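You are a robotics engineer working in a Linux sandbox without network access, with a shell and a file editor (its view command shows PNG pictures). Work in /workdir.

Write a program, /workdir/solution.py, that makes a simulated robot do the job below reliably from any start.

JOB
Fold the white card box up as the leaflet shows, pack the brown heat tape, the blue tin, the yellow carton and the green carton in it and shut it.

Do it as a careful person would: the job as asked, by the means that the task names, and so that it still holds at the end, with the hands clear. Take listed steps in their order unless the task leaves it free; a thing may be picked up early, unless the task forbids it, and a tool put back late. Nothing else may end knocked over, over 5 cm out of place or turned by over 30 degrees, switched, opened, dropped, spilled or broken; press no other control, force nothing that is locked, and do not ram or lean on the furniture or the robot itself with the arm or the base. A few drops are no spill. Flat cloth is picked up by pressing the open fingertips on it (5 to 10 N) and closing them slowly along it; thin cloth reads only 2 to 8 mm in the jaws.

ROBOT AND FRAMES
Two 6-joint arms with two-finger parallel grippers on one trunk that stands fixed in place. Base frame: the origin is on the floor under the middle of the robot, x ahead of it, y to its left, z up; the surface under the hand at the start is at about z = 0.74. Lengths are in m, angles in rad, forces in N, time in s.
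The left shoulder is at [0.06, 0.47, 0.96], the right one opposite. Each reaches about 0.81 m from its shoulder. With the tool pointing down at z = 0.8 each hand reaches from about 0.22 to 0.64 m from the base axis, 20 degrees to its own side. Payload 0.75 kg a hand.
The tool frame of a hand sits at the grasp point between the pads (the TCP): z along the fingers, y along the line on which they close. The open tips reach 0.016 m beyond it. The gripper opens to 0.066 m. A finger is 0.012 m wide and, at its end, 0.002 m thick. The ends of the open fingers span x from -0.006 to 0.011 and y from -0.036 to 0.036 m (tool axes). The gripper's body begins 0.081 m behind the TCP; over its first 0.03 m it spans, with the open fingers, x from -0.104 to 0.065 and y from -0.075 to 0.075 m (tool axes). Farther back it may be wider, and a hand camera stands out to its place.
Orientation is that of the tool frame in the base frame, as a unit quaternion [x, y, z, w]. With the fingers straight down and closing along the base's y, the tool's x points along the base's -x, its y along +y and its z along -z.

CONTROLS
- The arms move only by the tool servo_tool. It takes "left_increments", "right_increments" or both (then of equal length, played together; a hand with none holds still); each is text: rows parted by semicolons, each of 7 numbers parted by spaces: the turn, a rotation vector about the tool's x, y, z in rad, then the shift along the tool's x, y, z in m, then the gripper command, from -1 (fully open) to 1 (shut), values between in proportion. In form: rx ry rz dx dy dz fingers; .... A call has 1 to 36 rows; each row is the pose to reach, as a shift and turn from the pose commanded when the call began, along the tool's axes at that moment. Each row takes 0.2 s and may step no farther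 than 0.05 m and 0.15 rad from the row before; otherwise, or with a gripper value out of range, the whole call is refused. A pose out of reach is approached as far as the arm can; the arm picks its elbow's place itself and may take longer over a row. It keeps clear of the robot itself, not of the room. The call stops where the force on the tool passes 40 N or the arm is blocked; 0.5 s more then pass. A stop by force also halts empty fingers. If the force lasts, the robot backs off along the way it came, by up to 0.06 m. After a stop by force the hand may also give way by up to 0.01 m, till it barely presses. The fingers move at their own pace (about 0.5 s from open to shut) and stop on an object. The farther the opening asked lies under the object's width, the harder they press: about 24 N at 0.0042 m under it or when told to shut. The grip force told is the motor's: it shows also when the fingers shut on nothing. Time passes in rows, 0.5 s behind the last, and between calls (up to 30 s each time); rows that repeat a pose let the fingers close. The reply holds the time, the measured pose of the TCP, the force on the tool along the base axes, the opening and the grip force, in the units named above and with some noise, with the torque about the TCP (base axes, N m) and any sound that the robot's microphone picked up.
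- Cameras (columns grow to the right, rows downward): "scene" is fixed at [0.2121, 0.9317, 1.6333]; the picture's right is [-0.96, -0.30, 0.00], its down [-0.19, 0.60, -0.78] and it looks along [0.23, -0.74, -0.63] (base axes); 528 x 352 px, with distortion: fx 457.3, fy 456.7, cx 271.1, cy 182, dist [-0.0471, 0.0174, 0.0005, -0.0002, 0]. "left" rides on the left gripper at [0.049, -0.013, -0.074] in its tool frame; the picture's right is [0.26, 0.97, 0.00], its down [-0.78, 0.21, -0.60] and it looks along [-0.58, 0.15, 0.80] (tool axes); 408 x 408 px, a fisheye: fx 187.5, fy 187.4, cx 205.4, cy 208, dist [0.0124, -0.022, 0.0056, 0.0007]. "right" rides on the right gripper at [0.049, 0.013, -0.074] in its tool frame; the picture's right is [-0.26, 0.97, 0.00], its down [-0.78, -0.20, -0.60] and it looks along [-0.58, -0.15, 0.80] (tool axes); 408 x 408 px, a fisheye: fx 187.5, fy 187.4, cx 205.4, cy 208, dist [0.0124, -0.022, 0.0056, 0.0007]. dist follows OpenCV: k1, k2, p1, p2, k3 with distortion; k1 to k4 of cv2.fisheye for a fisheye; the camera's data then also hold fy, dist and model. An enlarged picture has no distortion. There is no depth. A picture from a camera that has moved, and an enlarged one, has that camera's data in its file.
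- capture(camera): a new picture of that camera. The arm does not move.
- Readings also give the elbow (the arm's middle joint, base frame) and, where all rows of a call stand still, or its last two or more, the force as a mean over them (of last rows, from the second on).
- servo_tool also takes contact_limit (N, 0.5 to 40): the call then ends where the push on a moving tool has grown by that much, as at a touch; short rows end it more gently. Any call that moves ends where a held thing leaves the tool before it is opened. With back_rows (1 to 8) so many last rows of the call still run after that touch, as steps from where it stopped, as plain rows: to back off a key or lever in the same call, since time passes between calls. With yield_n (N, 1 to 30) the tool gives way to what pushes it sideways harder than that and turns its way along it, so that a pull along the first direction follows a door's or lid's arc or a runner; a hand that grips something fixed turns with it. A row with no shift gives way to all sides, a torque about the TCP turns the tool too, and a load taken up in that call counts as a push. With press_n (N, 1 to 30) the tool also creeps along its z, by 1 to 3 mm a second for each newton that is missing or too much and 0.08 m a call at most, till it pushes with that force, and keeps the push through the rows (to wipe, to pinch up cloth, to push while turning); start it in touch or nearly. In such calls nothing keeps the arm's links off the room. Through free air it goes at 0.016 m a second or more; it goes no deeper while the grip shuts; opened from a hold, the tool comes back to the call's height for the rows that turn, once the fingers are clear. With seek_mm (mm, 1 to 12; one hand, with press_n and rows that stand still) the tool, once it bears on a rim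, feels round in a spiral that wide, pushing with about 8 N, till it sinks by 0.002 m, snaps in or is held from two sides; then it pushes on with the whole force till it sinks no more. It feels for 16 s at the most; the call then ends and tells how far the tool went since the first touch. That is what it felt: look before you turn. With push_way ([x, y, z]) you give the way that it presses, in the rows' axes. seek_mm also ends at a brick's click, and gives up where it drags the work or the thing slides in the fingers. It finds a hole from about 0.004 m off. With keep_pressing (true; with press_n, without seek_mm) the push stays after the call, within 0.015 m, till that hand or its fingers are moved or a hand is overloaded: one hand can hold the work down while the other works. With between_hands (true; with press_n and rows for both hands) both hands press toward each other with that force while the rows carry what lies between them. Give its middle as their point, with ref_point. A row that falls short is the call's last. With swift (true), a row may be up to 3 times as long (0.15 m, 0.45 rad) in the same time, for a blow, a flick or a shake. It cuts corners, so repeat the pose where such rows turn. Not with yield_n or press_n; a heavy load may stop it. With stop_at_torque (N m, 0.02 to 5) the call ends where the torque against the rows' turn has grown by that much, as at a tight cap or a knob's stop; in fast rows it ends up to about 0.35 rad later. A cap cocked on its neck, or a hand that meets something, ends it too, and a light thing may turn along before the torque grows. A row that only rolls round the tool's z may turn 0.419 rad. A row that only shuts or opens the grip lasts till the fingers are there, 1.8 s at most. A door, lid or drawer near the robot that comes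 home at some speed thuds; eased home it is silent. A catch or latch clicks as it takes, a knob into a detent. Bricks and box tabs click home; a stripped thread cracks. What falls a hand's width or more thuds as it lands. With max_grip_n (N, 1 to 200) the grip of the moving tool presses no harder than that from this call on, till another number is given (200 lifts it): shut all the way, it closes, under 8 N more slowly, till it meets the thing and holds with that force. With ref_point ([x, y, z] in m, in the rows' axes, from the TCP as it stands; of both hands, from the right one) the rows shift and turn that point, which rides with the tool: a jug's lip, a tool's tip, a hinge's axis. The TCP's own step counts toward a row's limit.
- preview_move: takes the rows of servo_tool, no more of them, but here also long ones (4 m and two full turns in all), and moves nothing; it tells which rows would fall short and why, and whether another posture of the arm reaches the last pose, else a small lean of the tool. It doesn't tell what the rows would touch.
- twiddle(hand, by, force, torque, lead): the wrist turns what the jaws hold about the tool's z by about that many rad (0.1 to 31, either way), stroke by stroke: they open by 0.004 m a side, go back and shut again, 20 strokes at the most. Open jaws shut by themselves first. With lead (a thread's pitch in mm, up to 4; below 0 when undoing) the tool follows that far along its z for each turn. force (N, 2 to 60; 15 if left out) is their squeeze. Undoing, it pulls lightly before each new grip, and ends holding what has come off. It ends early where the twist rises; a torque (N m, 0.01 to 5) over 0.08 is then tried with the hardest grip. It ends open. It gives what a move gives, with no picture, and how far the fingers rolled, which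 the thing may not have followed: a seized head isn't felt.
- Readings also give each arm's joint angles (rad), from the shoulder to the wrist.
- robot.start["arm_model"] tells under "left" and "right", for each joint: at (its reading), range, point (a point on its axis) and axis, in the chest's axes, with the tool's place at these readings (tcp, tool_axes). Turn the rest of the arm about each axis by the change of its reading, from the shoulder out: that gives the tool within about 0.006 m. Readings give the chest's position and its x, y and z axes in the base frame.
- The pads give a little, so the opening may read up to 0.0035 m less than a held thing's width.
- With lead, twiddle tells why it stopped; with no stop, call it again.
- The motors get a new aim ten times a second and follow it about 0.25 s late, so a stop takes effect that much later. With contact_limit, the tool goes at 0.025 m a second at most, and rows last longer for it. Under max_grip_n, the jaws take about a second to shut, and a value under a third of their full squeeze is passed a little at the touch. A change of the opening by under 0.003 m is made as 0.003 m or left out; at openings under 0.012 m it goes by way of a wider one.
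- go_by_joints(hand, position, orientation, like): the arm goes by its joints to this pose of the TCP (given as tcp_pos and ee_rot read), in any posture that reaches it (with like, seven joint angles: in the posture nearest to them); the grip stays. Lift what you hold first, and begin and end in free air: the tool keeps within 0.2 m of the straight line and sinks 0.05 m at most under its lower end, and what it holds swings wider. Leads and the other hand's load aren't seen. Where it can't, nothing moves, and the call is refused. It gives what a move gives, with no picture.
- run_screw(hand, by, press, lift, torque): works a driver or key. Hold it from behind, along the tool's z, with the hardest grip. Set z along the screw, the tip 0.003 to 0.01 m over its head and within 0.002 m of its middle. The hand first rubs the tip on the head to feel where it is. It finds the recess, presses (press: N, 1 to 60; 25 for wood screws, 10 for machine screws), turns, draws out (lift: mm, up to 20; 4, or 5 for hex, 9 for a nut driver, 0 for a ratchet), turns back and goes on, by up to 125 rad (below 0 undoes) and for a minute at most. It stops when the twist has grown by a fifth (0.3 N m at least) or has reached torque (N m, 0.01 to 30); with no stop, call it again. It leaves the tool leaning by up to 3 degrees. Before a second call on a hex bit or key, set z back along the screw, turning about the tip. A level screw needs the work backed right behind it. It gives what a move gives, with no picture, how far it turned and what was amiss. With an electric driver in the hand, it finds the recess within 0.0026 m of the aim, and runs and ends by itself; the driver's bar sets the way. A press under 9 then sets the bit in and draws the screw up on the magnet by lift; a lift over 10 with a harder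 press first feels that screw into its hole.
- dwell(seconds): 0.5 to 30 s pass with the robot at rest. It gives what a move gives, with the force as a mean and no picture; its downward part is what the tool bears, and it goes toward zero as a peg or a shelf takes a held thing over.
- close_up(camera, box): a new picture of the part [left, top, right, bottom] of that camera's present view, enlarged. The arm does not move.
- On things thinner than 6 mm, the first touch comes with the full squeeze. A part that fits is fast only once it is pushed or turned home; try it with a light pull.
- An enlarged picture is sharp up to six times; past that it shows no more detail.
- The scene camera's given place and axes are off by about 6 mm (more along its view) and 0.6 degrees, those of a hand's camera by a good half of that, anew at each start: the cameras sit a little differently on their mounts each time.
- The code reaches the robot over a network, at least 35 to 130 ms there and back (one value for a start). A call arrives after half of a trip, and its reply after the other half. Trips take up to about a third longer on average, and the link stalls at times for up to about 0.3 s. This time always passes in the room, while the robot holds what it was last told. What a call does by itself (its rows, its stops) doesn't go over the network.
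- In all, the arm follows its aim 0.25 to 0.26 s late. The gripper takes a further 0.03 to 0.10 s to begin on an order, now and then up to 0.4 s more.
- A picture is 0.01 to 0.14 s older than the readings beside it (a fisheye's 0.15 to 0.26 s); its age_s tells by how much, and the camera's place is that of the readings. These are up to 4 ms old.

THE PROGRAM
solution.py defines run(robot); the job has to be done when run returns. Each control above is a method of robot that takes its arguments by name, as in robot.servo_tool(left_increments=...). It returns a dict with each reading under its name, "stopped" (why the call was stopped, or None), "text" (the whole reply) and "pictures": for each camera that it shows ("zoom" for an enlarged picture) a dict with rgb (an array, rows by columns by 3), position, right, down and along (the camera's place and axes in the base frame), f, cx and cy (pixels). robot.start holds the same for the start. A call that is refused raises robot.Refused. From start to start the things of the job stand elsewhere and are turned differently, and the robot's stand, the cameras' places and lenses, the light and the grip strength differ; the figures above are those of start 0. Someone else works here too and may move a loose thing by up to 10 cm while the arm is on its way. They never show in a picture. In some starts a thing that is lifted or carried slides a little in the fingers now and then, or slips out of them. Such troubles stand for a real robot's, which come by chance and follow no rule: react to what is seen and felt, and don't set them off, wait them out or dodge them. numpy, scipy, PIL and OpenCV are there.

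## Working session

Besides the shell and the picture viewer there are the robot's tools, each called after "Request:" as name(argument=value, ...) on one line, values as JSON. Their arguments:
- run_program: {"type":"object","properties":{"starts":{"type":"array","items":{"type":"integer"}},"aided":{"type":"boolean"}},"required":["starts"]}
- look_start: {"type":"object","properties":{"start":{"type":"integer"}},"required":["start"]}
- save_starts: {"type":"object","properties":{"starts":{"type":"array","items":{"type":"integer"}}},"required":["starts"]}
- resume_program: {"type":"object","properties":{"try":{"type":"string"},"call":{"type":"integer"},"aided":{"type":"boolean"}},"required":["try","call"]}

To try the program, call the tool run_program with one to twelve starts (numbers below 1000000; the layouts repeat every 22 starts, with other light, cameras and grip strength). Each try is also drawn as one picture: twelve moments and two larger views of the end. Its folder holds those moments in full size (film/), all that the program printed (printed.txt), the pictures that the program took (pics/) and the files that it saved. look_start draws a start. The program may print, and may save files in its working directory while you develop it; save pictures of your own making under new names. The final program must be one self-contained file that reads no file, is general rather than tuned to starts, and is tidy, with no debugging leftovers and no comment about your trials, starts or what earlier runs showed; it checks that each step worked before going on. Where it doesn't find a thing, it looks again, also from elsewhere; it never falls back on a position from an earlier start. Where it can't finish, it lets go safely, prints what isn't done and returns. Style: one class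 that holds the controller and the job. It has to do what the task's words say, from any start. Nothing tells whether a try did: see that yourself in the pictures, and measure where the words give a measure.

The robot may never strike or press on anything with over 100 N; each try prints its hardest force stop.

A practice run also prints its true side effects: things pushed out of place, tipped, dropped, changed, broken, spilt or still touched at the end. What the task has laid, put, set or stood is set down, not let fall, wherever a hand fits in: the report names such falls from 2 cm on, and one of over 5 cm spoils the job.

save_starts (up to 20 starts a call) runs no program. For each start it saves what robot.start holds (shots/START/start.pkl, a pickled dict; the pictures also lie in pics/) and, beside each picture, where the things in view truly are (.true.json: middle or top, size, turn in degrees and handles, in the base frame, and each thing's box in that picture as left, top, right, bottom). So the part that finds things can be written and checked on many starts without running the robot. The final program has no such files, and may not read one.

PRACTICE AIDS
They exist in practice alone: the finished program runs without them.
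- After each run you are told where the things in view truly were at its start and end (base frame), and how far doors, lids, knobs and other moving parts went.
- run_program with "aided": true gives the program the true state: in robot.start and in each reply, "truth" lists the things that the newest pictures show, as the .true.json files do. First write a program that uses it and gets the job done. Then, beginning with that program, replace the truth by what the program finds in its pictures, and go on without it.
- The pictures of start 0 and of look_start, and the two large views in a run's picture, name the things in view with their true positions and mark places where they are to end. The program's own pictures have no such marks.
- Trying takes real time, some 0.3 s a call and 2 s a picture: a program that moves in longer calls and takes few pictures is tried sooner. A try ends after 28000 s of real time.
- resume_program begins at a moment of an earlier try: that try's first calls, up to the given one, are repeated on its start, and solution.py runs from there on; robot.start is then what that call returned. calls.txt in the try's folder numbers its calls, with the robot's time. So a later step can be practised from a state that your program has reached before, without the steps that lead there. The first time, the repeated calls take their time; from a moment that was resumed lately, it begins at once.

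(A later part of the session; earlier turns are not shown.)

```bash
cd /workdir; ls; wc -l src/*.py; cat mk.sh; cat src/a_base.py
```

```text
__pycache__
dev
exp
mk.sh
pics
runs
shots
solution.py
src
start0
tmp
   448 src/a_base.py
   524 src/b_ctrl.py
   995 src/c_job.py
   153 src/dev.py
  2120 total
#!/bin/bash
# mk.sh exp.py [run_folder_prefix call]: builds a development solution.py
cd /workdir
cat src/[a-c]_*.py src/dev.py > solution.py
if [ -n "$2" ]; then python3 -c "
import sys,zlib,base64,pickle,glob
d=pickle.loads(zlib.decompress(open(glob.glob('runs/$2*/snaps.z')[0],'rb').read()))[0][int('$3')]
print('import zlib,base64\nCK=zlib.decompress(base64.b64decode(%r))'%base64.b64encode(zlib.compress(d)))" >> solution.py; fi
cat $1 >> solution.py
python3 -m py_compile solution.py
import re
import time
from types import SimpleNamespace

import cv2
import numpy as np
from scipy.spatial.transform import Rotation

MM, DEG = 1e-3, np.pi / 180
X, Y, Z = np.eye(3)
HANDS = ('left', 'right')
OTHER = {'left': 'right', 'right': 'left'}
SIDE = {'left': 1, 'right': -1}
TABLE_Z, TABLE_NEAR = 0.74, 0.3
ANYWHERE = 0.21


# ---------------------------------------------------------------- poses

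def unit(v):
    v = np.asarray(v, float)
    return v / np.linalg.norm(v, axis=-1, keepdims=True)


def turn(vector):
    return cv2.Rodrigues(np.asarray(vector, float))[0]


def rotvec(T):
    return Rotation.from_matrix(T[:3, :3]).as_rotvec()


def pose(R=None, p=(0, 0, 0)):
    T = np.eye(4)
    if R is not None:
        T[:3, :3] = R
    T[:3, 3] = p
    return T


def shift(v):
    return pose(None, v)


def inv(T):
    return pose(T[:3, :3].T, -T[:3, :3].T @ T[:3, 3])


def apply(T, points):
    return np.asarray(points, float) @ T[:3, :3].T + T[:3, 3]


def about(point, axis, angle):
    R = turn(np.asarray(axis, float) * angle)
    return pose(R, point - R @ point)


def gap(A, B):
    """Shift and turn that lead from pose A to pose B."""
    return np.r_[B[:3, 3] - A[:3, 3], rotvec(B @ inv(A))]


def blend(A, B, t):
    g = t * gap(A, B)
    return pose(turn(g[3:]) @ A[:3, :3], A[:3, 3] + g[:3])


def axes(z, x):
    """Tool axes with the fingers along z and the camera's side of the hand towards x."""
    z = unit(z)
    x = unit(x - z * np.dot(x, z))
    return np.c_[x, np.cross(z, x), z]


def wrap(angle):
    return (angle + np.pi) % (2 * np.pi) - np.pi


# ---------------------------------------------------------------- arms

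JOINTS = [0, 1, 3, 4, 5, 6]
STIFFNESS = np.array([48, 200, 205, 20, 37, 14.0])
JAW_MAX, WRIST_REACH = 66 * MM, 0.598
TIP = np.array([3.6, 0, 16]) * MM


def make_arm(model, chest):
    at, limits, point, axis = (np.array(model[key], float)[JOINTS] for key in ('at', 'range', 'point', 'axis'))
    tool = pose(Rotation.from_matrix(np.array(model['tool_axes']).T).as_matrix(), model['tcp'])
    return SimpleNamespace(at=at, limits=limits, point=apply(chest, point), tool=chest @ tool,
                           axis=np.array([unit(chest[:3, :3] @ a) for a in axis]))


def forward(arm, q):
    """Tool pose, Jacobian and the joints' places at these joint angles."""
    T, directions, points = np.eye(4), [], []
    for point, axis, angle in zip(arm.point, arm.axis, q - arm.at):
        directions.append(T[:3, :3] @ axis)
        points.append(T[:3, :3] @ point + T[:3, 3])
        T = T @ about(point, axis, angle)
    T, directions, points = T @ arm.tool, np.array(directions), np.array(points)
    return T, np.vstack([np.cross(directions, T[:3, 3] - points).T, directions.T]), points


def in_reach(arm, tool):
    """Whether the wrist gets there with the elbow short of straight and the shoulder short of its stop."""
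    wrist = apply(tool, -0.2 * Z) - arm.point[1]
    span = np.linalg.norm(wrist)
    return span < WRIST_REACH - 5 * MM and np.arcsin(wrist[2] / span) + np.arccos((span + 0.0036 / span) / 0.612) > 13.5 * DEG


def servo_lag(arm, q, sense):
    """How far each joint's aim has to lead it, against sag and against friction in the given sense."""
    T, _, points = forward(arm, q)
    out = np.array([np.cos(q[0]) * X + np.sin(q[0]) * np.cross(arm.axis[0], X)])[0]
    levers = (np.array([points[2], points[3], points[4], T[:3, 3]]) - points[1]) @ out
    load = levers @ (6.4, 4.4, 5.9, 3.2)
    sag = np.array([0, 0.73 - 0.16 * load, 0.08, 0, 0, 0])
    return (sag + sense * np.array([0.26, 0.26 + 0.06 * load, 0.38, 0.12, 0.12, 0.25])) * DEG


def finger_corners(side, opening):
    """Corners of one finger in the tool's axes."""
    rings = ((16, -1.3, 8.5, 0, 2), (-36, -19.3, 19.4, 4.9, 24), (-50, -30, 30, 6, 27), (-81, -22, 22, 6, 27))
    return np.array([(x * MM, side * (opening / 2 + y * MM), z * MM)
                     for z, *edge in rings for x in edge[:2] for y in edge[2:]])


def finger_points(opening, sides=(1, -1)):
    """Points along the edges of the fingers' wedges, in the tool's axes."""
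    rings = np.array([finger_corners(side, opening).reshape(4, 4, 3) for side in sides])
    t = np.linspace(0, 1, 27)[:, None, None, None]
    return (rings[:, 0] + t * (rings[:, 1] - rings[:, 0])).reshape(-1, 3)


def make_hand_body():
    """Points that fill the gripper's rail, its two camera housings and its palm, in the tool's axes."""
    blocks = (((-30, 30), (-75, 75), (-110, -81)), ((-106, -55), (-22, 22), (-135, -84)),
              ((30, 65), (-25, 25), (-100, -66)), ((-40, 40), (-40, 40), (-200, -110)), ((-30, 30), (-55, 55), (-81, -45)))
    grids = [np.meshgrid(*[np.linspace(a, b, (b - a) // 16 + 2) for a, b in block]) for block in blocks]
    return np.concatenate([np.reshape(grid, (3, -1)).T for grid in grids]) * MM


HAND_BODY = make_hand_body()


def finger_rims(opening):
    """Points on the fingertips' outline as the hand's camera sees it, with the direction of each."""
    points, directions = [], []
    for s in (1, -1):
        near, far = (np.array([x * MM, s * opening / 2, 16 * MM]) for x in (8.5, -1.3))
        for start, way, first, last, sense in ((near + s * 2 * MM * Y, (0.21, s * 0.42, -1), 2, 26, s),
                                               (far, (-0.346, s * 0.095, -1), 2, 40, -s), (near, -X, 1.5, 8.3, -s)):
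            points += [start + np.array(way) * t * MM for t in np.linspace(first, last, 14)]
            directions += [sense * unit(way)] * 14
    return np.array(points), np.array(directions)


# ---------------------------------------------------------------- cameras

def make_view(picture):
    rgb = np.asarray(picture['rgb'])
    frame = Rotation.from_matrix(np.c_[picture['right'], picture['down'], picture['along']]).as_matrix()
    return SimpleNamespace(rgb=rgb, size=np.array(rgb.shape[1::-1]), told=pose(frame, picture['position']),
                           f=np.array([picture['f'], picture.get('fy', picture['f'])]),
                           centre=np.array([picture['cx'], picture['cy']]),
                           dist=np.asarray(picture.get('dist', np.zeros(5)), float),
                           fisheye=picture.get('model') == 'fisheye')


def project(view, camera, points):
    P = apply(inv(camera), points)
    k, xy = view.dist, P[..., :2]
    if view.fisheye:
        r = np.maximum(np.linalg.norm(xy, axis=-1, keepdims=True), 1e-9)
        a = np.arctan2(r, P[..., 2:])
        b = np.minimum(a, 1.4) ** 2
        xy = xy / r * a * (1 + b * (k[0] + b * (k[1] + b * (k[2] + b * k[3]))))
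    else:
        xy = xy / np.maximum(P[..., 2:], 1e-3)
        r2 = np.minimum((xy ** 2).sum(-1, keepdims=True), 1.5)
        xy = xy * (1 + r2 * (k[0] + r2 * (k[1] + r2 * k[4]))) + 2 * xy * (xy @ k[[3, 2]])[..., None] + r2 * k[[3, 2]]
    return xy * view.f + view.centre


def project_with_slope(view, camera, points):
    pixels = project(view, camera, points)
    return pixels, np.stack([(project(view, camera, points + 1e-5 * e) - pixels) / 1e-5 for e in (X, Y, Z)], 2)


def shows(view, pixels, margin=3):
    inside = ((pixels > margin) & (pixels < view.size - 1 - margin)).all(-1)
    if view.fisheye:
        inside &= np.linalg.norm(pixels - view.centre, axis=-1) < 0.5 * view.size[0] + 10 - margin
    return inside


def sample(image, pixels):
    grid = pixels.reshape(len(pixels), -1, 2).astype(np.float32)
    values = cv2.remap(image, grid, None, cv2.INTER_LINEAR, borderMode=cv2.BORDER_REPLICATE)
    return values.reshape(pixels.shape[:-1] + image.shape[2:])


def plan_view(view, camera, centre, half, cell):
    """A level grid about a point, its pixels in the picture, and which of them are free to see."""
    steps = np.arange(-half, half + 1) * cell
    grid = centre + np.stack([*np.meshgrid(steps, steps), np.zeros((len(steps),) * 2)], -1)
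    pixels = project(view, camera, grid)
    return grid, pixels, shows(view, pixels) & (sample(view.mask, pixels) == 0)


def cast(points, eye, height):
    """Where the rays from the eye through these points meet a level plane."""
    return (eye + (points - eye) * (height - eye[2]) / np.minimum(points[:, 2:] - eye[2], -1e-3))[:, :2]


def best_match(image, kernel):
    """The greatest correlation with a kernel of odd size, and the cell that it is centred on."""
    padded = cv2.copyMakeBorder(image.astype(np.float32), *[len(kernel) // 2] * 4, cv2.BORDER_CONSTANT)
    score = cv2.matchTemplate(padded, kernel.astype(np.float32), cv2.TM_CCORR)
    return score.max(), np.unravel_index(score.argmax(), score.shape)


def find_falls(image, pixels, normals, reach, least, either=False):
    """Along each normal: the offset in pixels of the likeliest fall in the image, and its depth (0 for none)."""
    most = np.ceil(np.max(reach)) + 2
    offsets = np.arange(-most, most + 0.1, 0.5)
    along = normals[:, ::-1] * (1, -1)
    profile = sum(sample(image, (pixels + k * along)[:, None] + normals[:, None] * offsets[:, None]) for k in (-1, 0, 1)) / 3
    fall, offsets = profile[:, :-4] - profile[:, 4:], offsets[3:-3]
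    fall = np.where(np.reshape(either, (-1, 1)), np.abs(fall), fall)
    left, mid, right = fall[:, :-2], fall[:, 1:-1], fall[:, 2:]
    reach = np.reshape(reach, (-1, 1))
    peak = (mid >= left) & (mid > right) & (mid > least) & (np.abs(offsets) <= reach)
    rows, best = np.arange(len(pixels)), (peak * np.minimum(mid, 4 * least) * np.exp(-(offsets / reach) ** 2)).argmax(1)
    a, b, c = left[rows, best], mid[rows, best], right[rows, best]
    return offsets[best] + 0.25 * np.clip((c - a) / np.maximum(2 * b - a - c, 1e-6), -1, 1), b * peak[rows, best]


# ---------------------------------------------------------------- the box

CARD = 2.8 * MM
SIDE_U, EAR_V = 81.6 * MM, 68.4 * MM
FRONT = ('front', 'top', 'inner')
LOCKED = (90, 79, 101)
FRONT_SHAPES = DEG * np.array([LOCKED] + [(front, top, bend - top) for front in range(0, 76, 3) for bend in range(0, 141, 3)
                                          for top in [min(0.55 * bend, 57)]])
LID_SHAPES = DEG * np.array([(88, 93)] + [(back, lid) for back in range(0, 91, 3) for lid in range(-5, back, 5)])
FRONT_HOLD = dict(u=0, v=-0.05, lean=40, opening=25 * MM, force=15)
PLACES = [pose(turn(Z * yaw * DEG), (0.379, y, TABLE_Z + CARD / 2)) for y, yaw in ((0.063, -5), (0.105, 0), (0.06, -5))]
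FINGER_SPOTS = np.array([(138, 30, 0), (138, 55, 0), (126, -190, 0), (126, -213, 0), (0, 172, 0)]) * MM


def blank_panels():
    """name: (parent, point on its crease, way out from the crease, outline), in mm on the flat blank.

    u runs across the blank, v from the lid to the front wall; a name that ends in + lies at positive u."""
    def both(half):
        return half + [(-u, v) for u, v in reversed(half)]

    panels = {
        'base': (None, (0, 0), (0, 1), both([(81.6, -71.6), (81.6, 71.6)])),
        'front': ('base', (0, 71.6), (0, 1), both([(82.3, 71.6), (82.3, 109.7)])),
        'top': ('front', (0, 109.7), (0, 1), both([(78.2, 109.7), (78.2, 116.4)])),
        'inner': ('top', (0, 116.4), (0, 1), both([(78.2, 116.4), (75.2, 151.5)])),
        'back': ('base', (0, -71.6), (0, -1), both([(81.3, -109.7), (81.3, -71.6)])),
        'lid': ('back', (0, -109.7), (0, -1), both([(77.3, -242.6), (77.3, -109.7)])),
        'flap': ('lid', (0, -242.6), (0, -1), both([(60.3, -271.9), (71.8, -242.6)])),
    }
    half = {
        'side': ('base', (81.6, 0), (1, 0), [(81.6, -68.4), (118.6, -68.4), (118.6, 68.4), (81.6, 68.4)]),
        'front ear': ('side', (100, 68.4), (0, 1),
                      [(84.1, 68.4), (116.8, 68.4), (116.8, 96.6), (106.8, 116.4), (84.1, 116.4)]),
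        'back ear': ('side', (100, -68.4), (0, -1),
                     [(84.1, -113.2), (106.8, -113.2), (116.8, -93.2), (116.8, -68.4), (84.1, -68.4)]),
        'wing': ('lid', (77.3, -176), (1, 0), [(77.3, -235), (106.6, -223.9), (106.6, -148), (101, -136.9),
                                               (94.7, -127.7), (88.4, -120.6), (83, -116.9), (77.3, -115.8)]),
    }
    for name, (parent, point, way, outline) in half.items():
        for s, mark in ((1, '+'), (-1, '-')):
            panels[name + mark] = (parent + mark if parent == 'side' else parent, (s * point[0], point[1]),
                                   (s * way[0], way[1]), [(s * u, v) for u, v in outline[::s]])
    return panels


def make_panels():
    """The box as rigid panels on creases; its frame sits in the middle of the base's thickness."""
    drawn = blank_panels()
    names = list(drawn)
    P = SimpleNamespace(names=names, index={name: i for i, name in enumerate(names)})
    P.parent = [P.index.get(p[0]) for p in drawn.values()]
    P.pivot = np.array([[*p[1], 0] for p in drawn.values()]) * MM
    P.way = np.array([[*p[2], 0] for p in drawn.values()], float)
    P.axis = np.cross(P.way, Z)
    P.outline = [np.array(p[3]) * MM for p in drawn.values()]
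    P.outward = [np.array([unit((b - a)[::-1] * (1, -1)) for a, b in zip(o, np.roll(o, -1, 0))]) for o in P.outline]
    rings = [np.concatenate([np.linspace(a, b, 6, endpoint=False) for a, b in zip(o, np.roll(o, -1, 0))]) for o in P.outline]
    P.faces = [np.array([np.c_[ring, np.full(len(ring), w)] for w in (-CARD / 2, CARD / 2)]) for ring in rings]
    P.moved_by = np.zeros((len(names),) * 2)
    for i in range(1, len(names)):
        P.moved_by[i] = P.moved_by[P.parent[i]]
        P.moved_by[i, i] = 1
    return P


PANELS = make_panels()


def covers(i, points, grow=0.0):
    outward = PANELS.outward[i]
    return (points[:, :2] @ outward.T - (PANELS.outline[i] * outward).sum(1) < grow).all(1)


def make_rims():
    """Points along the panels' rims on the flat blank; those on a crease name the panel that turns about it."""
    lines = [(i, a, b) for i, o in enumerate(PANELS.outline) for a, b in zip(o, np.roll(o, -1, 0))]
    for u in (26.4, -62.6):
        slot = np.array([(u, 62.6), (u, 67.2), (u + 36.2, 67.2), (u + 36.2, 62.6)]) * MM
        lines += [(0, a, b) for a, b in zip(slot, np.roll(slot, -1, 0))]
        lines.append((PANELS.index['inner'], np.array([u + 33, 154.5]) * MM, np.array([u + 3, 154.5]) * MM))
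    rims = []
    for i, a, b in lines:
        along, n = unit(b - a), max(1, int(np.linalg.norm(b - a) / (4 * MM)))
        for p in a + (b - a) * ((np.arange(n) + 0.5) / n)[:, None]:
            beyond = (p + 0.5 * MM * along[::-1] * (1, -1))[None]
            across = [j for j in range(len(PANELS.names)) if j != i and covers(j, beyond)[0]]
            crease = 0 if not across else i if PANELS.parent[i] == across[0] else across[0]
            if not (0.15 < p[1] < 0.153 and 0.025 < abs(p[0]) < 0.064):
                rims.append([i, crease, *p, 0, *along, 0])
    rims = np.array(rims)
    return SimpleNamespace(panel=rims[:, 0].astype(int), crease=rims[:, 1].astype(int), at=rims[:, 2:5], along=rims[:, 5:])


RIMS = make_rims()


def panel_frames(box, folds):
    """For each panel, the map from the flat blank to where it is now."""
    frames = [box]
    for i in range(1, len(PANELS.names)):
        frames.append(frames[PANELS.parent[i]] @ about(PANELS.pivot[i], PANELS.axis[i], folds[i]))
    return np.array(frames)


def hidden_by_box(frames, eye, points, own=None, grow=0.5 * MM):
    hidden = np.zeros(len(points), bool)
    for i, frame in enumerate(frames):
        back = inv(frame)
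        e, p = apply(back, eye), apply(back, points)
        for w in (-0.45 * CARD, 0.45 * CARD):
            t = (w - e[2]) / (p[:, 2] - e[2] + 1e-12)
            hidden |= (t > 0) & (t < 0.998) & covers(i, e + t[:, None] * (p - e), grow) & (own != i)
    return hidden


def seen_rims(frames, eye, only=None):
    """The box's visible outlines: cut rims of the faces that look at the eye, creases that turn away from it,
    and both edges of the finished front wall's bright top.

    Gives their places, directions along and outward, panels, and whether they may show only faintly."""
    pivots = np.einsum('nij,nj->ni', frames[:, :3, :3], PANELS.pivot) + frames[:, :3, 3]
    heights = ((eye - pivots) * frames[:, :3, 2]).sum(1)
    turns_away = heights * heights[[0] + PANELS.parent[1:]] < 0
    front, top, inner = (PANELS.index[name] for name in FRONT)
    rolled = frames[top, 2, 2] < -0.95
    pick = (RIMS.crease == 0) | (RIMS.crease == RIMS.panel) & turns_away[RIMS.panel]
    if rolled:
        pick = pick & (RIMS.crease != inner) | (RIMS.panel == top)
    if only is not None:
        pick &= only[RIMS.panel]
    panel, cut = RIMS.panel[pick], RIMS.crease[pick] == 0
    ridge = rolled & (panel == top) & ~cut
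    R = frames[panel, :3, :3]
    points = np.einsum('nij,nj->ni', R, RIMS.at[pick]) + frames[panel, :3, 3]
    along = np.einsum('nij,nj->ni', R, RIMS.along[pick])
    rays, beyond = unit(points - eye), np.cross(along, R[:, :, 2])
    outward = unit(np.cross(along, rays))
    outward *= np.sign((outward * beyond).sum(1))[:, None]
    face = np.sign(heights[panel])[:, None] * R[:, :, 2]
    points = points + np.select([cut[:, None], ridge[:, None]], [face, face + 0.7 * beyond], outward) * CARD / 2
    seen = ~hidden_by_box(frames, eye, points + ~cut[:, None] * outward * 1.5 * MM, panel)
    flutes = cut & ((rays * beyond).sum(1) < -0.25)
    seen &= ~cut | flutes | (np.abs((rays * R[:, :, 2]).sum(1)) > 0.04)
    faint = ~flutes & ~ridge & hidden_by_box(frames, eye, eye + 5 * (points + 1.5 * MM * outward - eye), panel)
    faint |= rolled & (panel == front)
    return points[seen], along[seen], outward[seen], panel[seen], faint[seen]


def silhouette(view, camera, frames, only):
    """Where these panels cover the picture."""
    image = np.zeros(view.rgb.shape[:2], np.uint8)
    for i in np.flatnonzero(only):
        pixels = project(view, camera, apply(frames[i], PANELS.faces[i]))
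        for face in np.round(8 * np.clip(pixels, -2000, 2000)).astype(np.int32):
            cv2.fillPoly(image, [face], 1, shift=3)
    return image


def distance_to_box(frames, points):
    """How near the nearest of these points comes to the card."""
    least = np.inf
    for frame, outline, outward in zip(frames, PANELS.outline, PANELS.outward):
        p = apply(inv(frame), points)
        beside = np.maximum((p[:, :2] @ outward.T - (outline * outward).sum(1)).max(1), 0)
        least = min(least, np.hypot(beside, np.maximum(np.abs(p[:, 2]) - CARD / 2, 0)).min())
    return least


# ---------------------------------------------------------------- the things to pack

ITEM_HEIGHT, CARRY, ITEM_GRIP = 16 * MM, 47 * MM, 18


def make_items():
    """Each with its outline (x along its length), its place in the box, and a test of its colour.

    The tests take log(red / green) and log(green / blue) against the white card and are positive on the thing."""
    def yellowish(r, g):
        return g - 0.62 - 3 * np.maximum(r - 0.2, 0)

    circle = np.array([(np.cos(a), np.sin(a)) for a in np.arange(20) * np.pi / 10])
    square = np.array([(1, 1), (-1, 1), (-1, -1), (1, -1)])
    listed = (('brown heat tape', circle, (47, 47), 30, (-30, 28), lambda r, g: np.min([2 * (r - 0.6 * g - 0.07), g, 0.5 - r], 0)),
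              ('blue tin', circle, (45, 45), 0, (31, 29), lambda r, g: np.minimum(-r - 0.14, 0.02 - g)),
              ('yellow carton', square, (56, 34), 0, (-31, -30), lambda r, g: yellowish(r, g) / 3),
              ('green carton', square, (62, 38), 0, (31, -30), lambda r, g: np.minimum(-r - 0.08, g - 0.04)))
    return [SimpleNamespace(name=name, round=shape is circle, outline=shape * size * MM / 2, width=size[1] * MM,
                            hole=hole * MM, span=(hole + 6 if hole else 16) * MM,
                            slot=np.array(slot) * MM, colour=colour, pose=None, in_box=None, moves=0)
            for name, shape, size, hole, slot, colour in listed]


def item_corners(item, place, height=0.0):
    return apply(place, np.c_[item.outline, np.full(len(item.outline), height)])


def item_rim(item, place):
    corners = item_corners(item, place)
    return np.concatenate([t * corners + (1 - t) * np.roll(corners, 1, 0) for t in np.arange(0, 1, 1 if item.round else 0.2)])


def distance_to_item(item, points, place=None):
    p = apply(inv(item.pose if place is None else place), points)
    if item.round:
        beside = np.linalg.norm(p[:, :2], axis=1) - item.width / 2
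    else:
        beside = (np.abs(p[:, :2]) - item.outline[0]).max(1)
    return np.maximum(beside, p[:, 2] - ITEM_HEIGHT).min()
```

```bash
cd /workdir; sed -n 1,270p src/b_ctrl.py
```

```text
# ---------------------------------------------------------------- what is estimated from pictures

def make_state():
    """Slots of the estimated state, and the spread of each before anything is seen."""
    spreads = {'box': [0.5, 0.5, 0.2 * MM, 0.1 * DEG, 0.1 * DEG, 3], 'folds': [0.3 * DEG] * len(PANELS.names),
               'jitter': [0.3 * MM] * 3 + [0.08 * DEG] * 3}
    for hand in HANDS:
        spreads[hand] = [0.8 * DEG] * 3 + [1.8 * DEG] * 3 + [4 * MM] * 3 + [0.2 * DEG] * 3 + [2 * MM] * 2
        spreads[hand + ' mount'] = [3.5 * MM] * 3 + [0.35 * DEG] * 3
    ends = np.cumsum([len(s) for s in spreads.values()])
    slots = {name: np.arange(end - len(s), end) for (name, s), end in zip(spreads.items(), ends)}
    return slots, np.concatenate(list(spreads.values()))


SLOT, SPREAD = make_state()


def nudged(T, by):
    return pose(turn(by[3:]) @ T[:3, :3], T[:3, 3] + by[:3])


class Trouble(Exception):
    """Something that the job cannot get past."""


class Setback(Trouble):
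    """Something after which the step can be tried again."""


class BoxPacker:
    def __init__(self, robot):
        self.robot = robot
        start = robot.start
        chest = pose(Rotation.from_matrix(np.array(start['chest axes']).T).as_matrix(), start['chest position'])
        self.arm = {h: make_arm(start['arm_model'][h], chest) for h in HANDS}
        self.x, self.cov = np.zeros(len(SPREAD)), np.diag(SPREAD ** 2)
        self.x[SLOT['box'][[0, 1, 5]]] = 0.38, 0.06, -0.1
        self.q, self.opening, self.aim, self.plan, self.asked = {}, {}, {}, {}, {}
        self.sense, self.rested, self.trim, self.push, self.parking, self.parked = {}, {}, {}, {}, {}, {}
        self.white, self.items, self.heard, self.locked = dict.fromkeys(HANDS, 0), make_items(), '', ()
        self.place, self.carrying, self.free_x, self.interrupted = None, False, 0.56, set()
        self.take(start)
        self.mount = {}
        for h in HANDS:
            self.start_from_rest(h)
            self.mount[h] = inv(self.aim[h]) @ make_view(start['pictures'][h]).told
            self.parking[h] = self.joints_for(h, pose(self.leaning(h, 0), (0.38, 0.04 + SIDE[h] * 0.37, TABLE_Z + 0.15)))

    # ------------------------------------------------------------ kinematics with the estimated errors

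    def take(self, reply):
        """Keep a reply; the joint angles are refined with the steadier reading of the tool."""
        self.reply = self.listen(reply)
        for h in HANDS:
            told = pose(Rotation.from_quat(reply[h + '_ee_rot']).as_matrix(), reply[h + '_tcp_pos'])
            self.q[h] = self.joints_near(h, told, np.array(reply[h + '_joint angles'])[JOINTS])
            self.opening[h] = max(reply[h + '_grip_width'], 0)

    def listen(self, reply):
        self.heard += ' '.join(re.findall(r'heard:(.*)', reply.get('text', '')))
        return reply

    def joints_near(self, hand, told, q):
        T, J, _ = forward(self.arm[hand], q)
        weight = np.array([1 / (0.2 * MM)] * 3 + [1 / (0.06 * DEG)] * 3) ** 2
        return q + np.linalg.solve(J.T @ (J * weight[:, None]) + np.eye(6) / (0.06 * DEG) ** 2, J.T @ (weight * gap(T, told)))

    def true_tool(self, hand, q, x=None):
        errors = (self.x if x is None else x)[SLOT[hand]]
        T, J, points = forward(self.arm[hand], q + errors[:6])
        T[:3, 3] += errors[6:9] + errors[12] * unit(points[2] - points[1]) + errors[13] * unit(points[4] - points[2])
        return about(np.array([0.35, 0, TABLE_Z]), errors[9:12], 1) @ T, J

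    def tool(self, hand):
        return self.true_tool(hand, self.q[hand])[0]

    def solve(self, hand, target, q):
        """Joint angles near q that truly put the tool there, or None."""
        low, high = self.arm[hand].limits.T + np.array([[0.025], [-0.025]])
        low[2] = 0.3
        for _ in range(30):
            T, J = self.true_tool(hand, q)
            miss = gap(T, target)
            if np.abs(miss).max() < 3e-5:
                return q
            step = J.T @ np.linalg.solve(J @ J.T + 1e-5 * np.eye(6), miss)
            q = np.clip(q + step / max(1, np.abs(step).max() / 0.3), low, high)
        return q if np.abs(miss).max() < 1e-3 else None

    # ------------------------------------------------------------ moving

    def route(self, hand, stops, speed, q=None):
        """Rows (joint angles, opening, push) through stops of (pose, opening, push); None if one is out of reach."""
        q = self.plan[hand] if q is None else q
        last, rows = (self.true_tool(hand, q)[0], self.asked[hand], self.push[hand]), []
        for stop in stops:
            g = gap(last[0], stop[0])
            n = int(np.ceil(max(np.linalg.norm(g[:3]) / (0.2 * speed), np.linalg.norm(g[3:]) / min(0.12, 1.2 * speed), 1e-3)))
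            for t in np.arange(1, n + 1) / n:
                q = self.solve(hand, blend(last[0], stop[0], t), q)
                if q is None:
                    return None
                rows.append((q, (1 - t) * last[1] + t * stop[1], (1 - t) * last[2] + t * stop[2]))
            last = stop
        return rows

    def move(self, speed=0.06, hold=0, grip=None, braced=False, firm=False, **stops):
        """Lead each named hand through its stops: a pose, or (pose, opening), or (pose, opening, push in N).

        With braced, the other hand, which holds the box down, leans against the sideways part of the push.
        With firm, the shoulder's friction adds to a downward push and never takes from it."""
        routes = {}
        for h, path in stops.items():
            full, opening = [], self.asked[h]
            for stop in path if isinstance(path, list) else [path]:
                stop = stop if isinstance(stop, tuple) else (stop,)
                opening = stop[1] if len(stop) > 1 and stop[1] is not None else opening
                full.append((stop[0], opening, np.asarray(stop[2], float) if len(stop) > 2 else np.zeros(3)))
            routes[h] = self.route(h, full, speed)
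            if routes[h] is None:
                raise Setback(f'the {h} hand cannot reach a place')
        if braced:
            other = OTHER[h]
            routes[other] = [(self.plan[other], self.asked[other], np.r_[-0.6 * push[:2], self.push[other][2]])
                             for _, _, push in routes[h]]
        self.play(routes, hold, firm, grip)

    def play(self, routes, hold=0, firm=False, grip=None):
        """Send rows to the arms, each aim leading its plan by what the joints will give to sag, friction and push."""
        grip = grip or (ITEM_GRIP if self.carrying else 200)
        count = max(len(rows) for rows in routes.values())
        aims = {}
        for h, rows in routes.items():
            aims[h] = []
            for q, opening, push in rows + rows[-1:] * (count - len(rows)):
                bend = forward(self.arm[h], q)[1][:3].T @ push / STIFFNESS
                travel = q + bend / 4 - self.rested[h]
                moving = np.abs(travel) > 0.06 * DEG
                self.sense[h] = np.where(moving, np.sign(travel), self.sense[h])
                self.rested[h] = self.rested[h] + moving * travel
                if firm and push[2] < 0:
                    self.sense[h][1] = np.sign(forward(self.arm[h], q)[1][2, 1] * push[2])
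                lead = servo_lag(self.arm[h], q, self.sense[h]) + bend + self.trim[h]
                aims[h].append((forward(self.arm[h], q + lead)[0], opening))
            self.plan[h], self.asked[h], self.push[h] = rows[-1]
        steps, last = [], {h: self.aim[h] for h in aims}
        for k in range(count):
            sizes = [np.linalg.norm(gap(last[h], aims[h][k][0]).reshape(2, 3), axis=1) / (0.048, 0.145) for h in aims]
            n = max(1, int(np.ceil(np.max(sizes))))
            steps += [{h: (blend(last[h], aims[h][k][0], (i + 1) / n), aims[h][k][1]) for h in aims} for i in range(n)]
            last = {h: aims[h][k][0] for h in aims}
        steps += steps[-1:] * hold
        while steps:
            text, part = {}, steps[:36]
            for h in part[0]:
                rows = [(inv(self.aim[h]) @ step[h][0], 1 - 2 * np.clip(step[h][1] / JAW_MAX, 0, 1)) for step in part]
                text[h + '_increments'] = '; '.join(' '.join('%.6f' % v for v in (*rotvec(D), *D[:3, 3], shut)) for D, shut in rows)
            self.take(self.robot.servo_tool(**text, max_grip_n=grip))
            self.aim.update({h: T for h, (T, _) in part[-1].items()})
            self.after_call(aims)
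            why, steps = self.reply['stopped'], steps[36:]
            short = re.search(r'row (\d+).*short by', self.reply['text'])
            if why and 'left the tool' in why and not self.carrying:
                idle = {h: (self.aim[h], self.asked[h]) for h in HANDS}
                steps = [{**idle, **step} for step in part[int(re.search(r'row (\d+)', why)[1]) - 1:] + steps]
                self.aim = {h: forward(self.arm[h], self.q[h])[0] for h in HANDS}
                steps.insert(0, {h: (blend(self.aim[h], T, 0.5), opening) for h, (T, opening) in steps[0].items()})
            elif why or short:
                aim = {**self.aim, **{h: T for h, (T, _) in part[int(short[1]) - 1].items()}} if not why else {}
                for h in HANDS:
                    self.start_from_rest(h)
                self.aim.update(aim)
                self.interrupted = set(HANDS)
                raise Setback(why or 'a move fell short')

    def start_from_rest(self, hand):
        self.aim[hand] = forward(self.arm[hand], self.q[hand])[0]
        self.plan[hand], self.rested[hand], self.asked[hand] = self.q[hand], self.q[hand], self.opening[hand]
        self.sense[hand], self.trim[hand], self.push[hand] = np.zeros(6), np.zeros(6), np.zeros(3)

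    def after_call(self, aims):
        pass

    def joints_for(self, hand, target):
        """The joint angles for a pose with the elbow up and the wrist bent the usual way, or None."""
        wrist = apply(target, -0.2 * Z) - self.arm[hand].point[1]
        waist = self.arm[hand].at[0] + np.sign(self.arm[hand].axis[0, 2]) * wrap(
            np.arctan2(wrist[1], wrist[0]) - np.arctan2(*(self.arm[hand].point[4] - self.arm[hand].point[1])[1::-1]))
        for swing, roll in ((0, 0), (0, 2), (0, -2), (1.3, 0), (-1.3, 0), (1.3, -2), (-1.3, 2), (2.3, -2), (-2.3, 2)):
            q = self.solve(hand, target, np.array([waist, 0.5, 1.4, swing, 1.0, roll]))
            if q is not None and q[4] > 0:
                return q
        return None

    def travel(self, hand, stops, hold=0):
        """Swing a hand through free air by its joints, through stops of (pose, opening)."""
        q, opening, rows, self.trim[hand] = self.plan[hand], self.asked[hand], [], np.zeros(6)
        for target, width in stops:
            end = self.joints_for(hand, target)
            if end is None:
                raise Setback(f'the {hand} hand cannot reach a place')
            shifted = np.linalg.norm(gap(self.true_tool(hand, q)[0], target)[:3])
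            n = int(np.ceil(max(shifted / 0.04, np.abs(end - q).max() / 0.12, 1e-3)))
            rows += [(q + t * (end - q), opening + t * (width - opening), np.zeros(3)) for t in np.arange(1, n + 1) / n]
            q, opening = end, width
        self.play({hand: rows}, hold)

    def miss(self, hand):
        """Shift from where the fingertips are planned to be to where they are."""
        return apply(self.tool(hand), TIP) - apply(self.true_tool(hand, self.plan[hand])[0], TIP)

    def follow(self, hand, stops, **options):
        """Lead a hand against a load, and learn on the way what its joints lack of the plan."""
        for k in range(0, len(stops), 3):
            self.move(hold=1, **options, **{hand: stops[k:k + 3]})
            self.trim[hand] += 0.8 * np.clip(self.plan[hand] - self.q[hand], -1.5 * DEG, 1.5 * DEG)
            self.note('follow', hand)

    def settle(self, *hands, within=0.8 * MM, tries=2, hold=1):
        """In free air: learn what the joints still lack of the plan, and make it up."""
        for _ in range(tries):
            off = [h for h in hands if np.linalg.norm(self.miss(h)) > within]
            if not off:
                return
            for h in off:
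                lack = self.plan[h] - self.q[h]
                sense = np.where(np.abs(lack) > 0.06 * DEG, np.sign(lack), self.sense[h])
                self.trim[h] += np.clip(lack, -DEG, DEG)
                self.sense[h] = sense
            self.play({h: [(self.plan[h], self.asked[h], self.push[h])] for h in off}, hold)

    # ------------------------------------------------------------ seeing

    def box(self, x=None):
        b = (self.x if x is None else x)[SLOT['box']]
        return pose(turn(Z * b[5]) @ turn((b[3], b[4], 0)), (b[0], b[1], TABLE_Z + CARD / 2 + b[2]))

    def frames(self):
        return panel_frames(self.box(), self.x[SLOT['folds']])

    def fold(self, name):
        """A crease's angle in degrees."""
        return self.x[SLOT['folds'][PANELS.index[name]]] / DEG

    def loosen(self, slots, spread):
        self.cov[slots, slots] += np.square(spread)

    def forget(self, slots, value, spread):
        slots = np.atleast_1d(slots)
        self.cov[slots, :] = self.cov[:, slots] = 0
        self.x[slots], self.cov[slots, slots] = value, np.square(spread)

    def expect(self, name, angle, spread):
        self.forget(SLOT['folds'][PANELS.index[name]], angle * DEG, spread * DEG)

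    def camera(self, view, x=None):
        x = self.x if x is None else x
        mount = nudged(self.mount[view.hand], x[SLOT[view.hand + ' mount']])
        return nudged(self.true_tool(view.hand, view.q, x)[0], x[SLOT['jitter']]) @ mount

    def slopes(self, function, slots):
        """How a pose that depends on the state shifts and turns with these slots."""
        T, slopes = function(self.x), np.zeros((6, len(self.x)))
        for i in slots:
            x = self.x.copy()
            x[i] += 1e-5
            slopes[:, i] = gap(T, function(x)) / 1e-5
        return slopes
```

```bash
cd /workdir; sed -n 271,530p src/b_ctrl.py
```

```text
    def picture(self, hand):
        return self.prepare(hand, self.listen(self.robot.capture(camera=hand))['pictures'][hand])

    def prepare(self, hand, picture):
        self.forget(SLOT['jitter'], 0, SPREAD[SLOT['jitter']])
        view = make_view(picture)
        view.hand, view.q = hand, self.joints_near(hand, view.told @ inv(self.mount[hand]), self.q[hand])
        logs = cv2.GaussianBlur(np.log(view.rgb.astype(np.float32) + 6), (0, 0), 0.8)
        view.tint = logs[..., :2] - logs[..., 1:]
        view.card = cv2.GaussianBlur(np.log(view.rgb[..., 2].astype(np.float32) + 15), (0, 0), 0.7)
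        view.mask = self.hand_mask(view, self.camera(view))
        view.free = (view.mask == 0) & shows(view, np.indices(view.mask.shape)[::-1].transpose(1, 2, 0))
        return view

    def refine(self, measure, rounds):
        """Fold a picture into the state. measure(cov) gives offsets in pixels, their slopes and their weights."""
        prior, information, cov = self.x.copy(), np.linalg.inv(self.cov), self.cov
        for k in range(rounds):
            offsets, J, weights, reach = measure(cov, k)
            step = np.zeros(len(prior))
            for _ in range(4):
                scale = np.maximum(reach / 4, 0.5)
                w = weights / (1 + ((offsets - J @ step) / scale) ** 2) / (1.5 * scale) ** 2
                H = information + J.T @ (J * w[:, None])
                step = np.linalg.solve(H, J.T @ (w * offsets) + information @ (prior - self.x))
            self.x = self.x + step
            cov = 0.3 * cov + 0.7 * np.linalg.inv(H)
        self.cov = np.linalg.inv(H)
        return offsets - J @ step, weights

    def fit_fingers(self, hand, view):
        """Find where the hand's camera sits from the outline of its own fingertips."""
        slots = SLOT[hand + ' mount']
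        points, directions = finger_rims(self.opening[hand])
        dark = cv2.GaussianBlur(-view.rgb.mean(2).astype(np.float32), (0, 0), 0.8)

        def measure(cov, k):
            mount = nudged(self.mount[hand], self.x[slots])
            pixels, G = project_with_slope(view, mount, points)
            t = np.einsum('nij,nj->ni', G, directions)
            normals = t[:, ::-1] * (1, -1) / np.linalg.norm(t, axis=1)[:, None]
            reach = np.full(len(points), (36, 24, 16, 10, 6, 4, 3)[k])
            offsets, depth = find_falls(dark, pixels, normals, reach, 12)
            g = np.einsum('ni,nij->nj', normals, G)
            J = np.zeros((len(points), len(self.x)))
            J[:, slots] = np.c_[-g, np.cross(g, points - mount[:3, 3])]
            return offsets, J, (depth > 0) * 1.0, reach

        rest, used = self.refine(measure, 7)
        return np.mean((np.abs(rest) < 1) & (used > 0))

    def hand_mask(self, view, camera):
        """Where the fingers and the other dark parts of the robot cover the picture."""
        mask = cv2.morphologyEx((view.rgb.max(2) < 60).astype(np.uint8), cv2.MORPH_OPEN, np.ones((9, 9)))
        for hand in HANDS:
            tool = self.true_tool(hand, view.q if hand == view.hand else self.q[hand])[0]
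            for side in (1, -1):
                rings = apply(tool, finger_corners(side, self.opening[hand])).reshape(4, 4, 3)
                for a, b in zip(rings, rings[1:]):
                    for t in np.linspace(0, 0.75, 4):
                        corners = np.r_[a + t * (b - a), a + (t + 0.25) * (b - a)]
                        if apply(inv(camera), corners)[:, 2].min() > 0:
                            pixels = np.clip(project(view, camera, corners), -2000, 2000).astype(np.int32)
                            cv2.fillConvexPoly(mask, cv2.convexHull(pixels), 1)
        return cv2.dilate(mask, np.ones((7, 7))).astype(np.float32)

    def rim_pixels(self, view, camera, frames, only=None):
        """The outlines that the picture should show, each with its normal and that normal's slope in space."""
        points, along, outward, panel, faint = seen_rims(frames, camera[:3, 3], only)
        pixels, G = project_with_slope(view, camera, points)
        t = np.einsum('nij,nj->ni', G, along)
        normals = unit(t[:, ::-1] * (1, -1))
        normals *= np.sign((normals * np.einsum('nij,nj->ni', G, outward)).sum(1))[:, None]
        keep = shows(view, pixels)
        if keep.any():
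            keep &= sample(view.mask, pixels) == 0
        weight = np.minimum(1, np.linalg.norm(t, axis=1) * 4 * MM / 3) * np.where(faint, 0.4, 1)
        rims = dict(points=points, pixels=pixels, normals=normals, panel=panel, faint=faint, weight=weight,
                    slope=np.einsum('ni,nij->nj', normals, G))
        return SimpleNamespace(**{name: values[keep] for name, values in rims.items()})

    def search_box(self, view, within, only):
        """The pose on the table, this near to the last known one, where the outline of these panels fits the picture best."""
        camera, cell, half = self.camera(view), 3 * MM, 170
        eye = camera[:3, 3]
        _, pixels, free = plan_view(view, camera, np.r_[eye[:2], TABLE_Z], half, cell)
        slope = np.stack(np.gradient(sample(-view.tint.sum(2), pixels))[::-1], -1) * free[..., None]
        slope = cv2.GaussianBlur(slope / (np.linalg.norm(slope, axis=-1, keepdims=True) + 0.04), (0, 0), 1.3)
        slope[[0, -1]] = slope[:, [0, -1]] = 0
        best = self.box()
        for within in (within, 20 * MM):
            step = max(within / 36, cell)
            shifts = np.mgrid[-within:within:step, -within:within:step].reshape(2, -1).T
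            shifts, turned, found = shifts[np.linalg.norm(shifts, axis=1) < within], min(5 * within, 50 * DEG), []
            for yaw in np.arange(-turned, turned, 2 * DEG):
                box = about(best[:3, 3], Z, yaw) @ best
                points, _, outward, _, faint = seen_rims(panel_frames(box, self.x[SLOT['folds']]), eye, only)
                scale = (eye[2] - TABLE_Z) / np.maximum(eye[2] - points[:, 2], MM)
                flat, beyond = (cast(p, eye, TABLE_Z) for p in (points, points + MM * outward))
                keep = ~faint & (scale < 3)
                cells = ((flat - eye[:2])[keep, None] + scale[keep, None, None] * shifts) / cell + half
                scores = np.einsum('nsi,ni->s', sample(slope, cells), unit(flat - beyond)[keep]) if keep.any() else np.zeros(1)
                found.append((scores.max(), shift((*shifts[scores.argmax()], 0)) @ box))
            best = max(found, key=lambda f: f[0])[1]
        return best

    def fit_box(self, view, only=None, guess=None, rounds=8):
        """Fit the box's outlines to a picture, starting from a guessed pose; gives the share of them that was found."""
        own = np.r_[SLOT[view.hand], SLOT[view.hand + ' mount'], SLOT['jitter']]
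        eye_slopes = self.slopes(lambda x: self.camera(view, x), own)
        box_slopes = self.slopes(self.box, SLOT['box'])
        first_camera = self.camera(view)

        def measure(cov, k):
            camera, frames = self.camera(view), self.frames()
            rims = view.rims = self.rim_pixels(view, camera, frames, only)
            if not len(rims.points):
                return np.zeros(0), np.zeros((0, len(self.x))), np.zeros(0), np.zeros(0)
            g = rims.slope
            J = np.c_[-g, np.cross(g, rims.points - camera[:3, 3])] @ eye_slopes
            J -= np.c_[-g, np.cross(g, rims.points - frames[0, :3, 3])] @ box_slopes
            hinges = np.einsum('nij,nj->ni', frames[:, :3, :3], PANELS.axis)
            pivots = np.einsum('nij,nj->ni', frames[:, :3, :3], PANELS.pivot) + frames[:, :3, 3]
            levers = np.cross(hinges, rims.points[:, None] - pivots)
            J[:, SLOT['folds']] = (levers * g[:, None]).sum(2) * PANELS.moved_by[rims.panel]
            if guess is not None and k < 3:
                aimed = project(view, first_camera, apply(guess @ inv(frames[0]), rims.points))
                return ((aimed - rims.pixels) * rims.normals).sum(1), J, rims.weight * 10, np.full(len(J), 600)
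            reach = np.clip(2.5 * np.sqrt(((J @ cov) * J).sum(1)), 2, 25)
            if guess is not None:
                reach = np.maximum(reach, 14 * 0.7 ** (k - 3))
            offsets, depth = find_falls(view.card, rims.pixels, rims.normals, reach, 0.08, rims.faint)
            found = rims.pixels + rims.normals * offsets[:, None]
            return offsets, J, rims.weight * ((depth > 0) & shows(view, found) & (sample(view.mask, found) == 0)), reach

        rest, used = self.refine(measure, rounds + 4 * (guess is not None))
        view.hit = (np.abs(rest) < 1) & (used > 0)
        return view.hit @ view.rims.weight / (view.rims.weight.sum() + 3)

    def scan_folds(self, view, creases, shapes, within, reach):
        """Take for some creases those of the given angles at which the picture best shows the panels that hang on them."""
        slots, camera, folds = SLOT['folds'][creases], self.camera(view), self.x[SLOT['folds']].copy()
        moved = PANELS.moved_by[:, creases[0]] > 0
        white = np.clip(1.5 - np.abs(view.tint - self.white[view.hand]).max(2) / 0.12, -1, 1)
        white *= view.free * (1 - silhouette(view, camera, self.frames(), ~moved))
        odd = (shapes - self.x[slots]) / np.maximum(np.sqrt(self.cov[slots, slots]), 2 * DEG)
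        likely = np.abs(odd).max(1) < np.abs(odd).max(1).min() + within
        shapes, scores = shapes[likely], -2 * np.log1p(odd[likely] ** 2).sum(1)
        for k, folds[creases] in enumerate(shapes):
            frames = panel_frames(self.box(), folds)
            rims = self.rim_pixels(view, camera, frames, moved)
            scores[k] += 0.01 * (white * silhouette(view, camera, frames, moved)).sum()
            if len(rims.points):
                offsets, depth = find_falls(view.card, rims.pixels, rims.normals, reach, 0.06, rims.faint)
                scores[k] += rims.weight @ (np.minimum(depth / 0.2, 1) * np.exp(-(offsets / (0.6 * reach)) ** 2) - 0.3)
        self.forget(slots, shapes[scores.argmax()], 2.5 * DEG)

    def look(self, hand, slid=3 * MM, far=45 * MM, least=0.5):
        """Take a picture and learn from it where the box is now, and the angles that are in doubt.

        If the fit is poor, the box may have slid as far as `far`, or the panels that fit worst may stand otherwise."""
        view, before = self.picture(hand), (self.x, self.cov)

        def fitted(slid, bent=None):
            self.x, self.cov = before[0].copy(), before[1].copy()
            if bent is not None:
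                self.loosen(SLOT['folds'][bent], 12 * DEG)
            share = self.locate(view, slid)
            seen, found = (np.bincount(view.rims.panel, view.rims.weight * hit, len(PANELS.names)) for hit in (1, view.hit))
            amiss = (seen > 6) & (found < 0.3 * seen) & ~np.isin(PANELS.names, ('base', *self.locked))
            return SimpleNamespace(share=share, found=found.sum(), slid=slid, x=self.x, cov=self.cov, amiss=amiss)

        def better(fit, other, by):
            return other if other.share > fit.share + by and (other.found > fit.found + 3 or fit.share < 0.4) else fit

        fit = fitted(slid)
        if far and fit.share < 0.78:
            fit = better(fit, fitted(far), 0.08)
        if far and fit.amiss.any():
            fit = better(fit, fitted(fit.slid, fit.amiss), 0.03)
        self.share = fit.share
        if fit.share < least:
            self.x, self.cov = before
            raise Setback('the box is not where it was')
        self.x, self.cov = fit.x, fit.cov
        for item in self.items:
            if item.in_box is not None:
                item.pose = self.box() @ item.in_box
        return view

    def locate(self, view, slid):
        """Fit the box to a picture after it may have slid so far; gives the share of its outlines that was found."""
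        self.loosen(SLOT['box'][[0, 1, 5]], min(slid, 0.1) * np.array([1, 1, 8]))
        doubtful, front, lid = self.doubtful(), [PANELS.index[name] for name in FRONT], [PANELS.index['back'], PANELS.index['lid']]
        doubtful[front[1:]] |= doubtful[front].any()
        if slid > 30 * MM:
            expected, spreads = self.x[SLOT['folds']], np.sqrt(np.diag(self.cov)[SLOT['folds']])
            known = PANELS.moved_by @ self.doubtful(10) == 0
            guess = self.search_box(view, slid, known)
            self.x[SLOT['box'][[0, 1, 5]]] = *guess[:2, 3], rotvec(guess)[2]
            self.fit_box(view, known, guess)
            self.forget(SLOT['folds'][doubtful], expected[doubtful], spreads[doubtful])
        rough = self.x.copy(), self.cov.copy()
        if doubtful.any():
            may_be_hidden = doubtful[front[0]] & np.isin(PANELS.names, ('base', 'front ear+', 'front ear-'))
            self.fit_box(view, (PANELS.moved_by @ doubtful == 0) & ~may_be_hidden)
            if doubtful[front].any():
                self.scan_folds(view, front, FRONT_SHAPES, 2.5, 5)
            if doubtful[lid].all():
                self.scan_folds(view, lid, LID_SHAPES, 2.5, 6)
            for i in np.flatnonzero(self.doubtful()):
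                least = -75 if 'ear' in PANELS.names[i] else 0
                self.scan_folds(view, [i], np.arange(least, 130, 1.5)[:, None] * DEG, np.inf, 2.5)
            angles, (self.x, self.cov) = self.x[SLOT['folds'][doubtful]], rough
            self.forget(SLOT['folds'][doubtful], angles, 2.5 * DEG)
        return self.fit_box(view)

    def doubtful(self, spread=3.5):
        return np.diag(self.cov)[SLOT['folds']] > (spread * DEG) ** 2

    def learn_white(self, view):
        """The tint that the card has in this camera."""
        u, v = np.meshgrid(np.linspace(-0.07, 0.07, 15), np.linspace(-0.22, 0.05, 28))
        pixels = project(view, self.camera(view), apply(self.box(), np.c_[u.ravel(), v.ravel(), 0 * u.ravel()]))
        self.white[view.hand] = np.median(sample(view.tint, pixels)[shows(view, pixels) & (sample(view.mask, pixels) == 0)], 0)

    def see_item(self, view, item, centre, span):
        """The pose of a thing that lies level with this point and near it, and how well its colour fills its outline."""
        camera = self.camera(view)
        colour = np.clip(item.colour(*(view.tint - self.white[view.hand]).transpose(2, 0, 1)) / 0.05, -1, 1).astype(np.float32)
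        place, top, near = shift(centre), centre[2] + ITEM_HEIGHT, min(TABLE_NEAR, self.box()[0, 3] - SIDE_U)
        for cell, span, turns in ((3 * MM, span, np.arange(0, 180, 15)), (MM, 12 * MM, np.arange(-90, 90, 6)),
                                  (0.6 * MM, 3 * MM, np.arange(-6, 7, 1.5))):
            half = int(0.06 / cell)
            grid, pixels, free = plan_view(view, camera, np.r_[place[:2, 3], top], int(span / cell) + half, cell)
            image, found = np.where(free & (grid[..., 0] > near), sample(colour, pixels), -0.7 if cell > 2 * MM else 0), []
            for angle in [0] if item.round else turns * DEG:
                turned = place @ pose(turn(Z * angle))
                corners = np.r_[item_corners(item, turned), item_corners(item, turned, ITEM_HEIGHT)]
                cells = (cast(corners, camera[:3, 3], top) - place[:2, 3]) / cell + half
                inside = np.zeros((2 * half + 1,) * 2, np.uint8)
                cv2.fillConvexPoly(inside, cv2.convexHull(np.round(16 * cells).astype(np.int32)), 1, shift=4)
                around = cv2.dilate(inside, np.ones((2 * int(7 * MM / cell) + 1,) * 2)) - inside
                kernel = -1.0 * around / around.sum()
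                if item.hole:
                    hole = cv2.circle(np.zeros_like(inside), (half, half), round(item.hole / 2 / cell), 1, -1)
                    cv2.circle(inside, (half, half), round((item.hole + 6 * MM) / 2 / cell), 0, -1)
                    kernel = 0.7 * kernel - 0.5 * hole / hole.sum()
                kernel += inside / inside.sum()
                score, where = best_match(image, kernel)
                found.append((score, pose(turned[:3, :3], grid[where] - ITEM_HEIGHT * Z), kernel))
            _, place, kernel = max(found, key=lambda f: f[0])
        return place, best_match(np.maximum(image, 0), kernel)[0]
```

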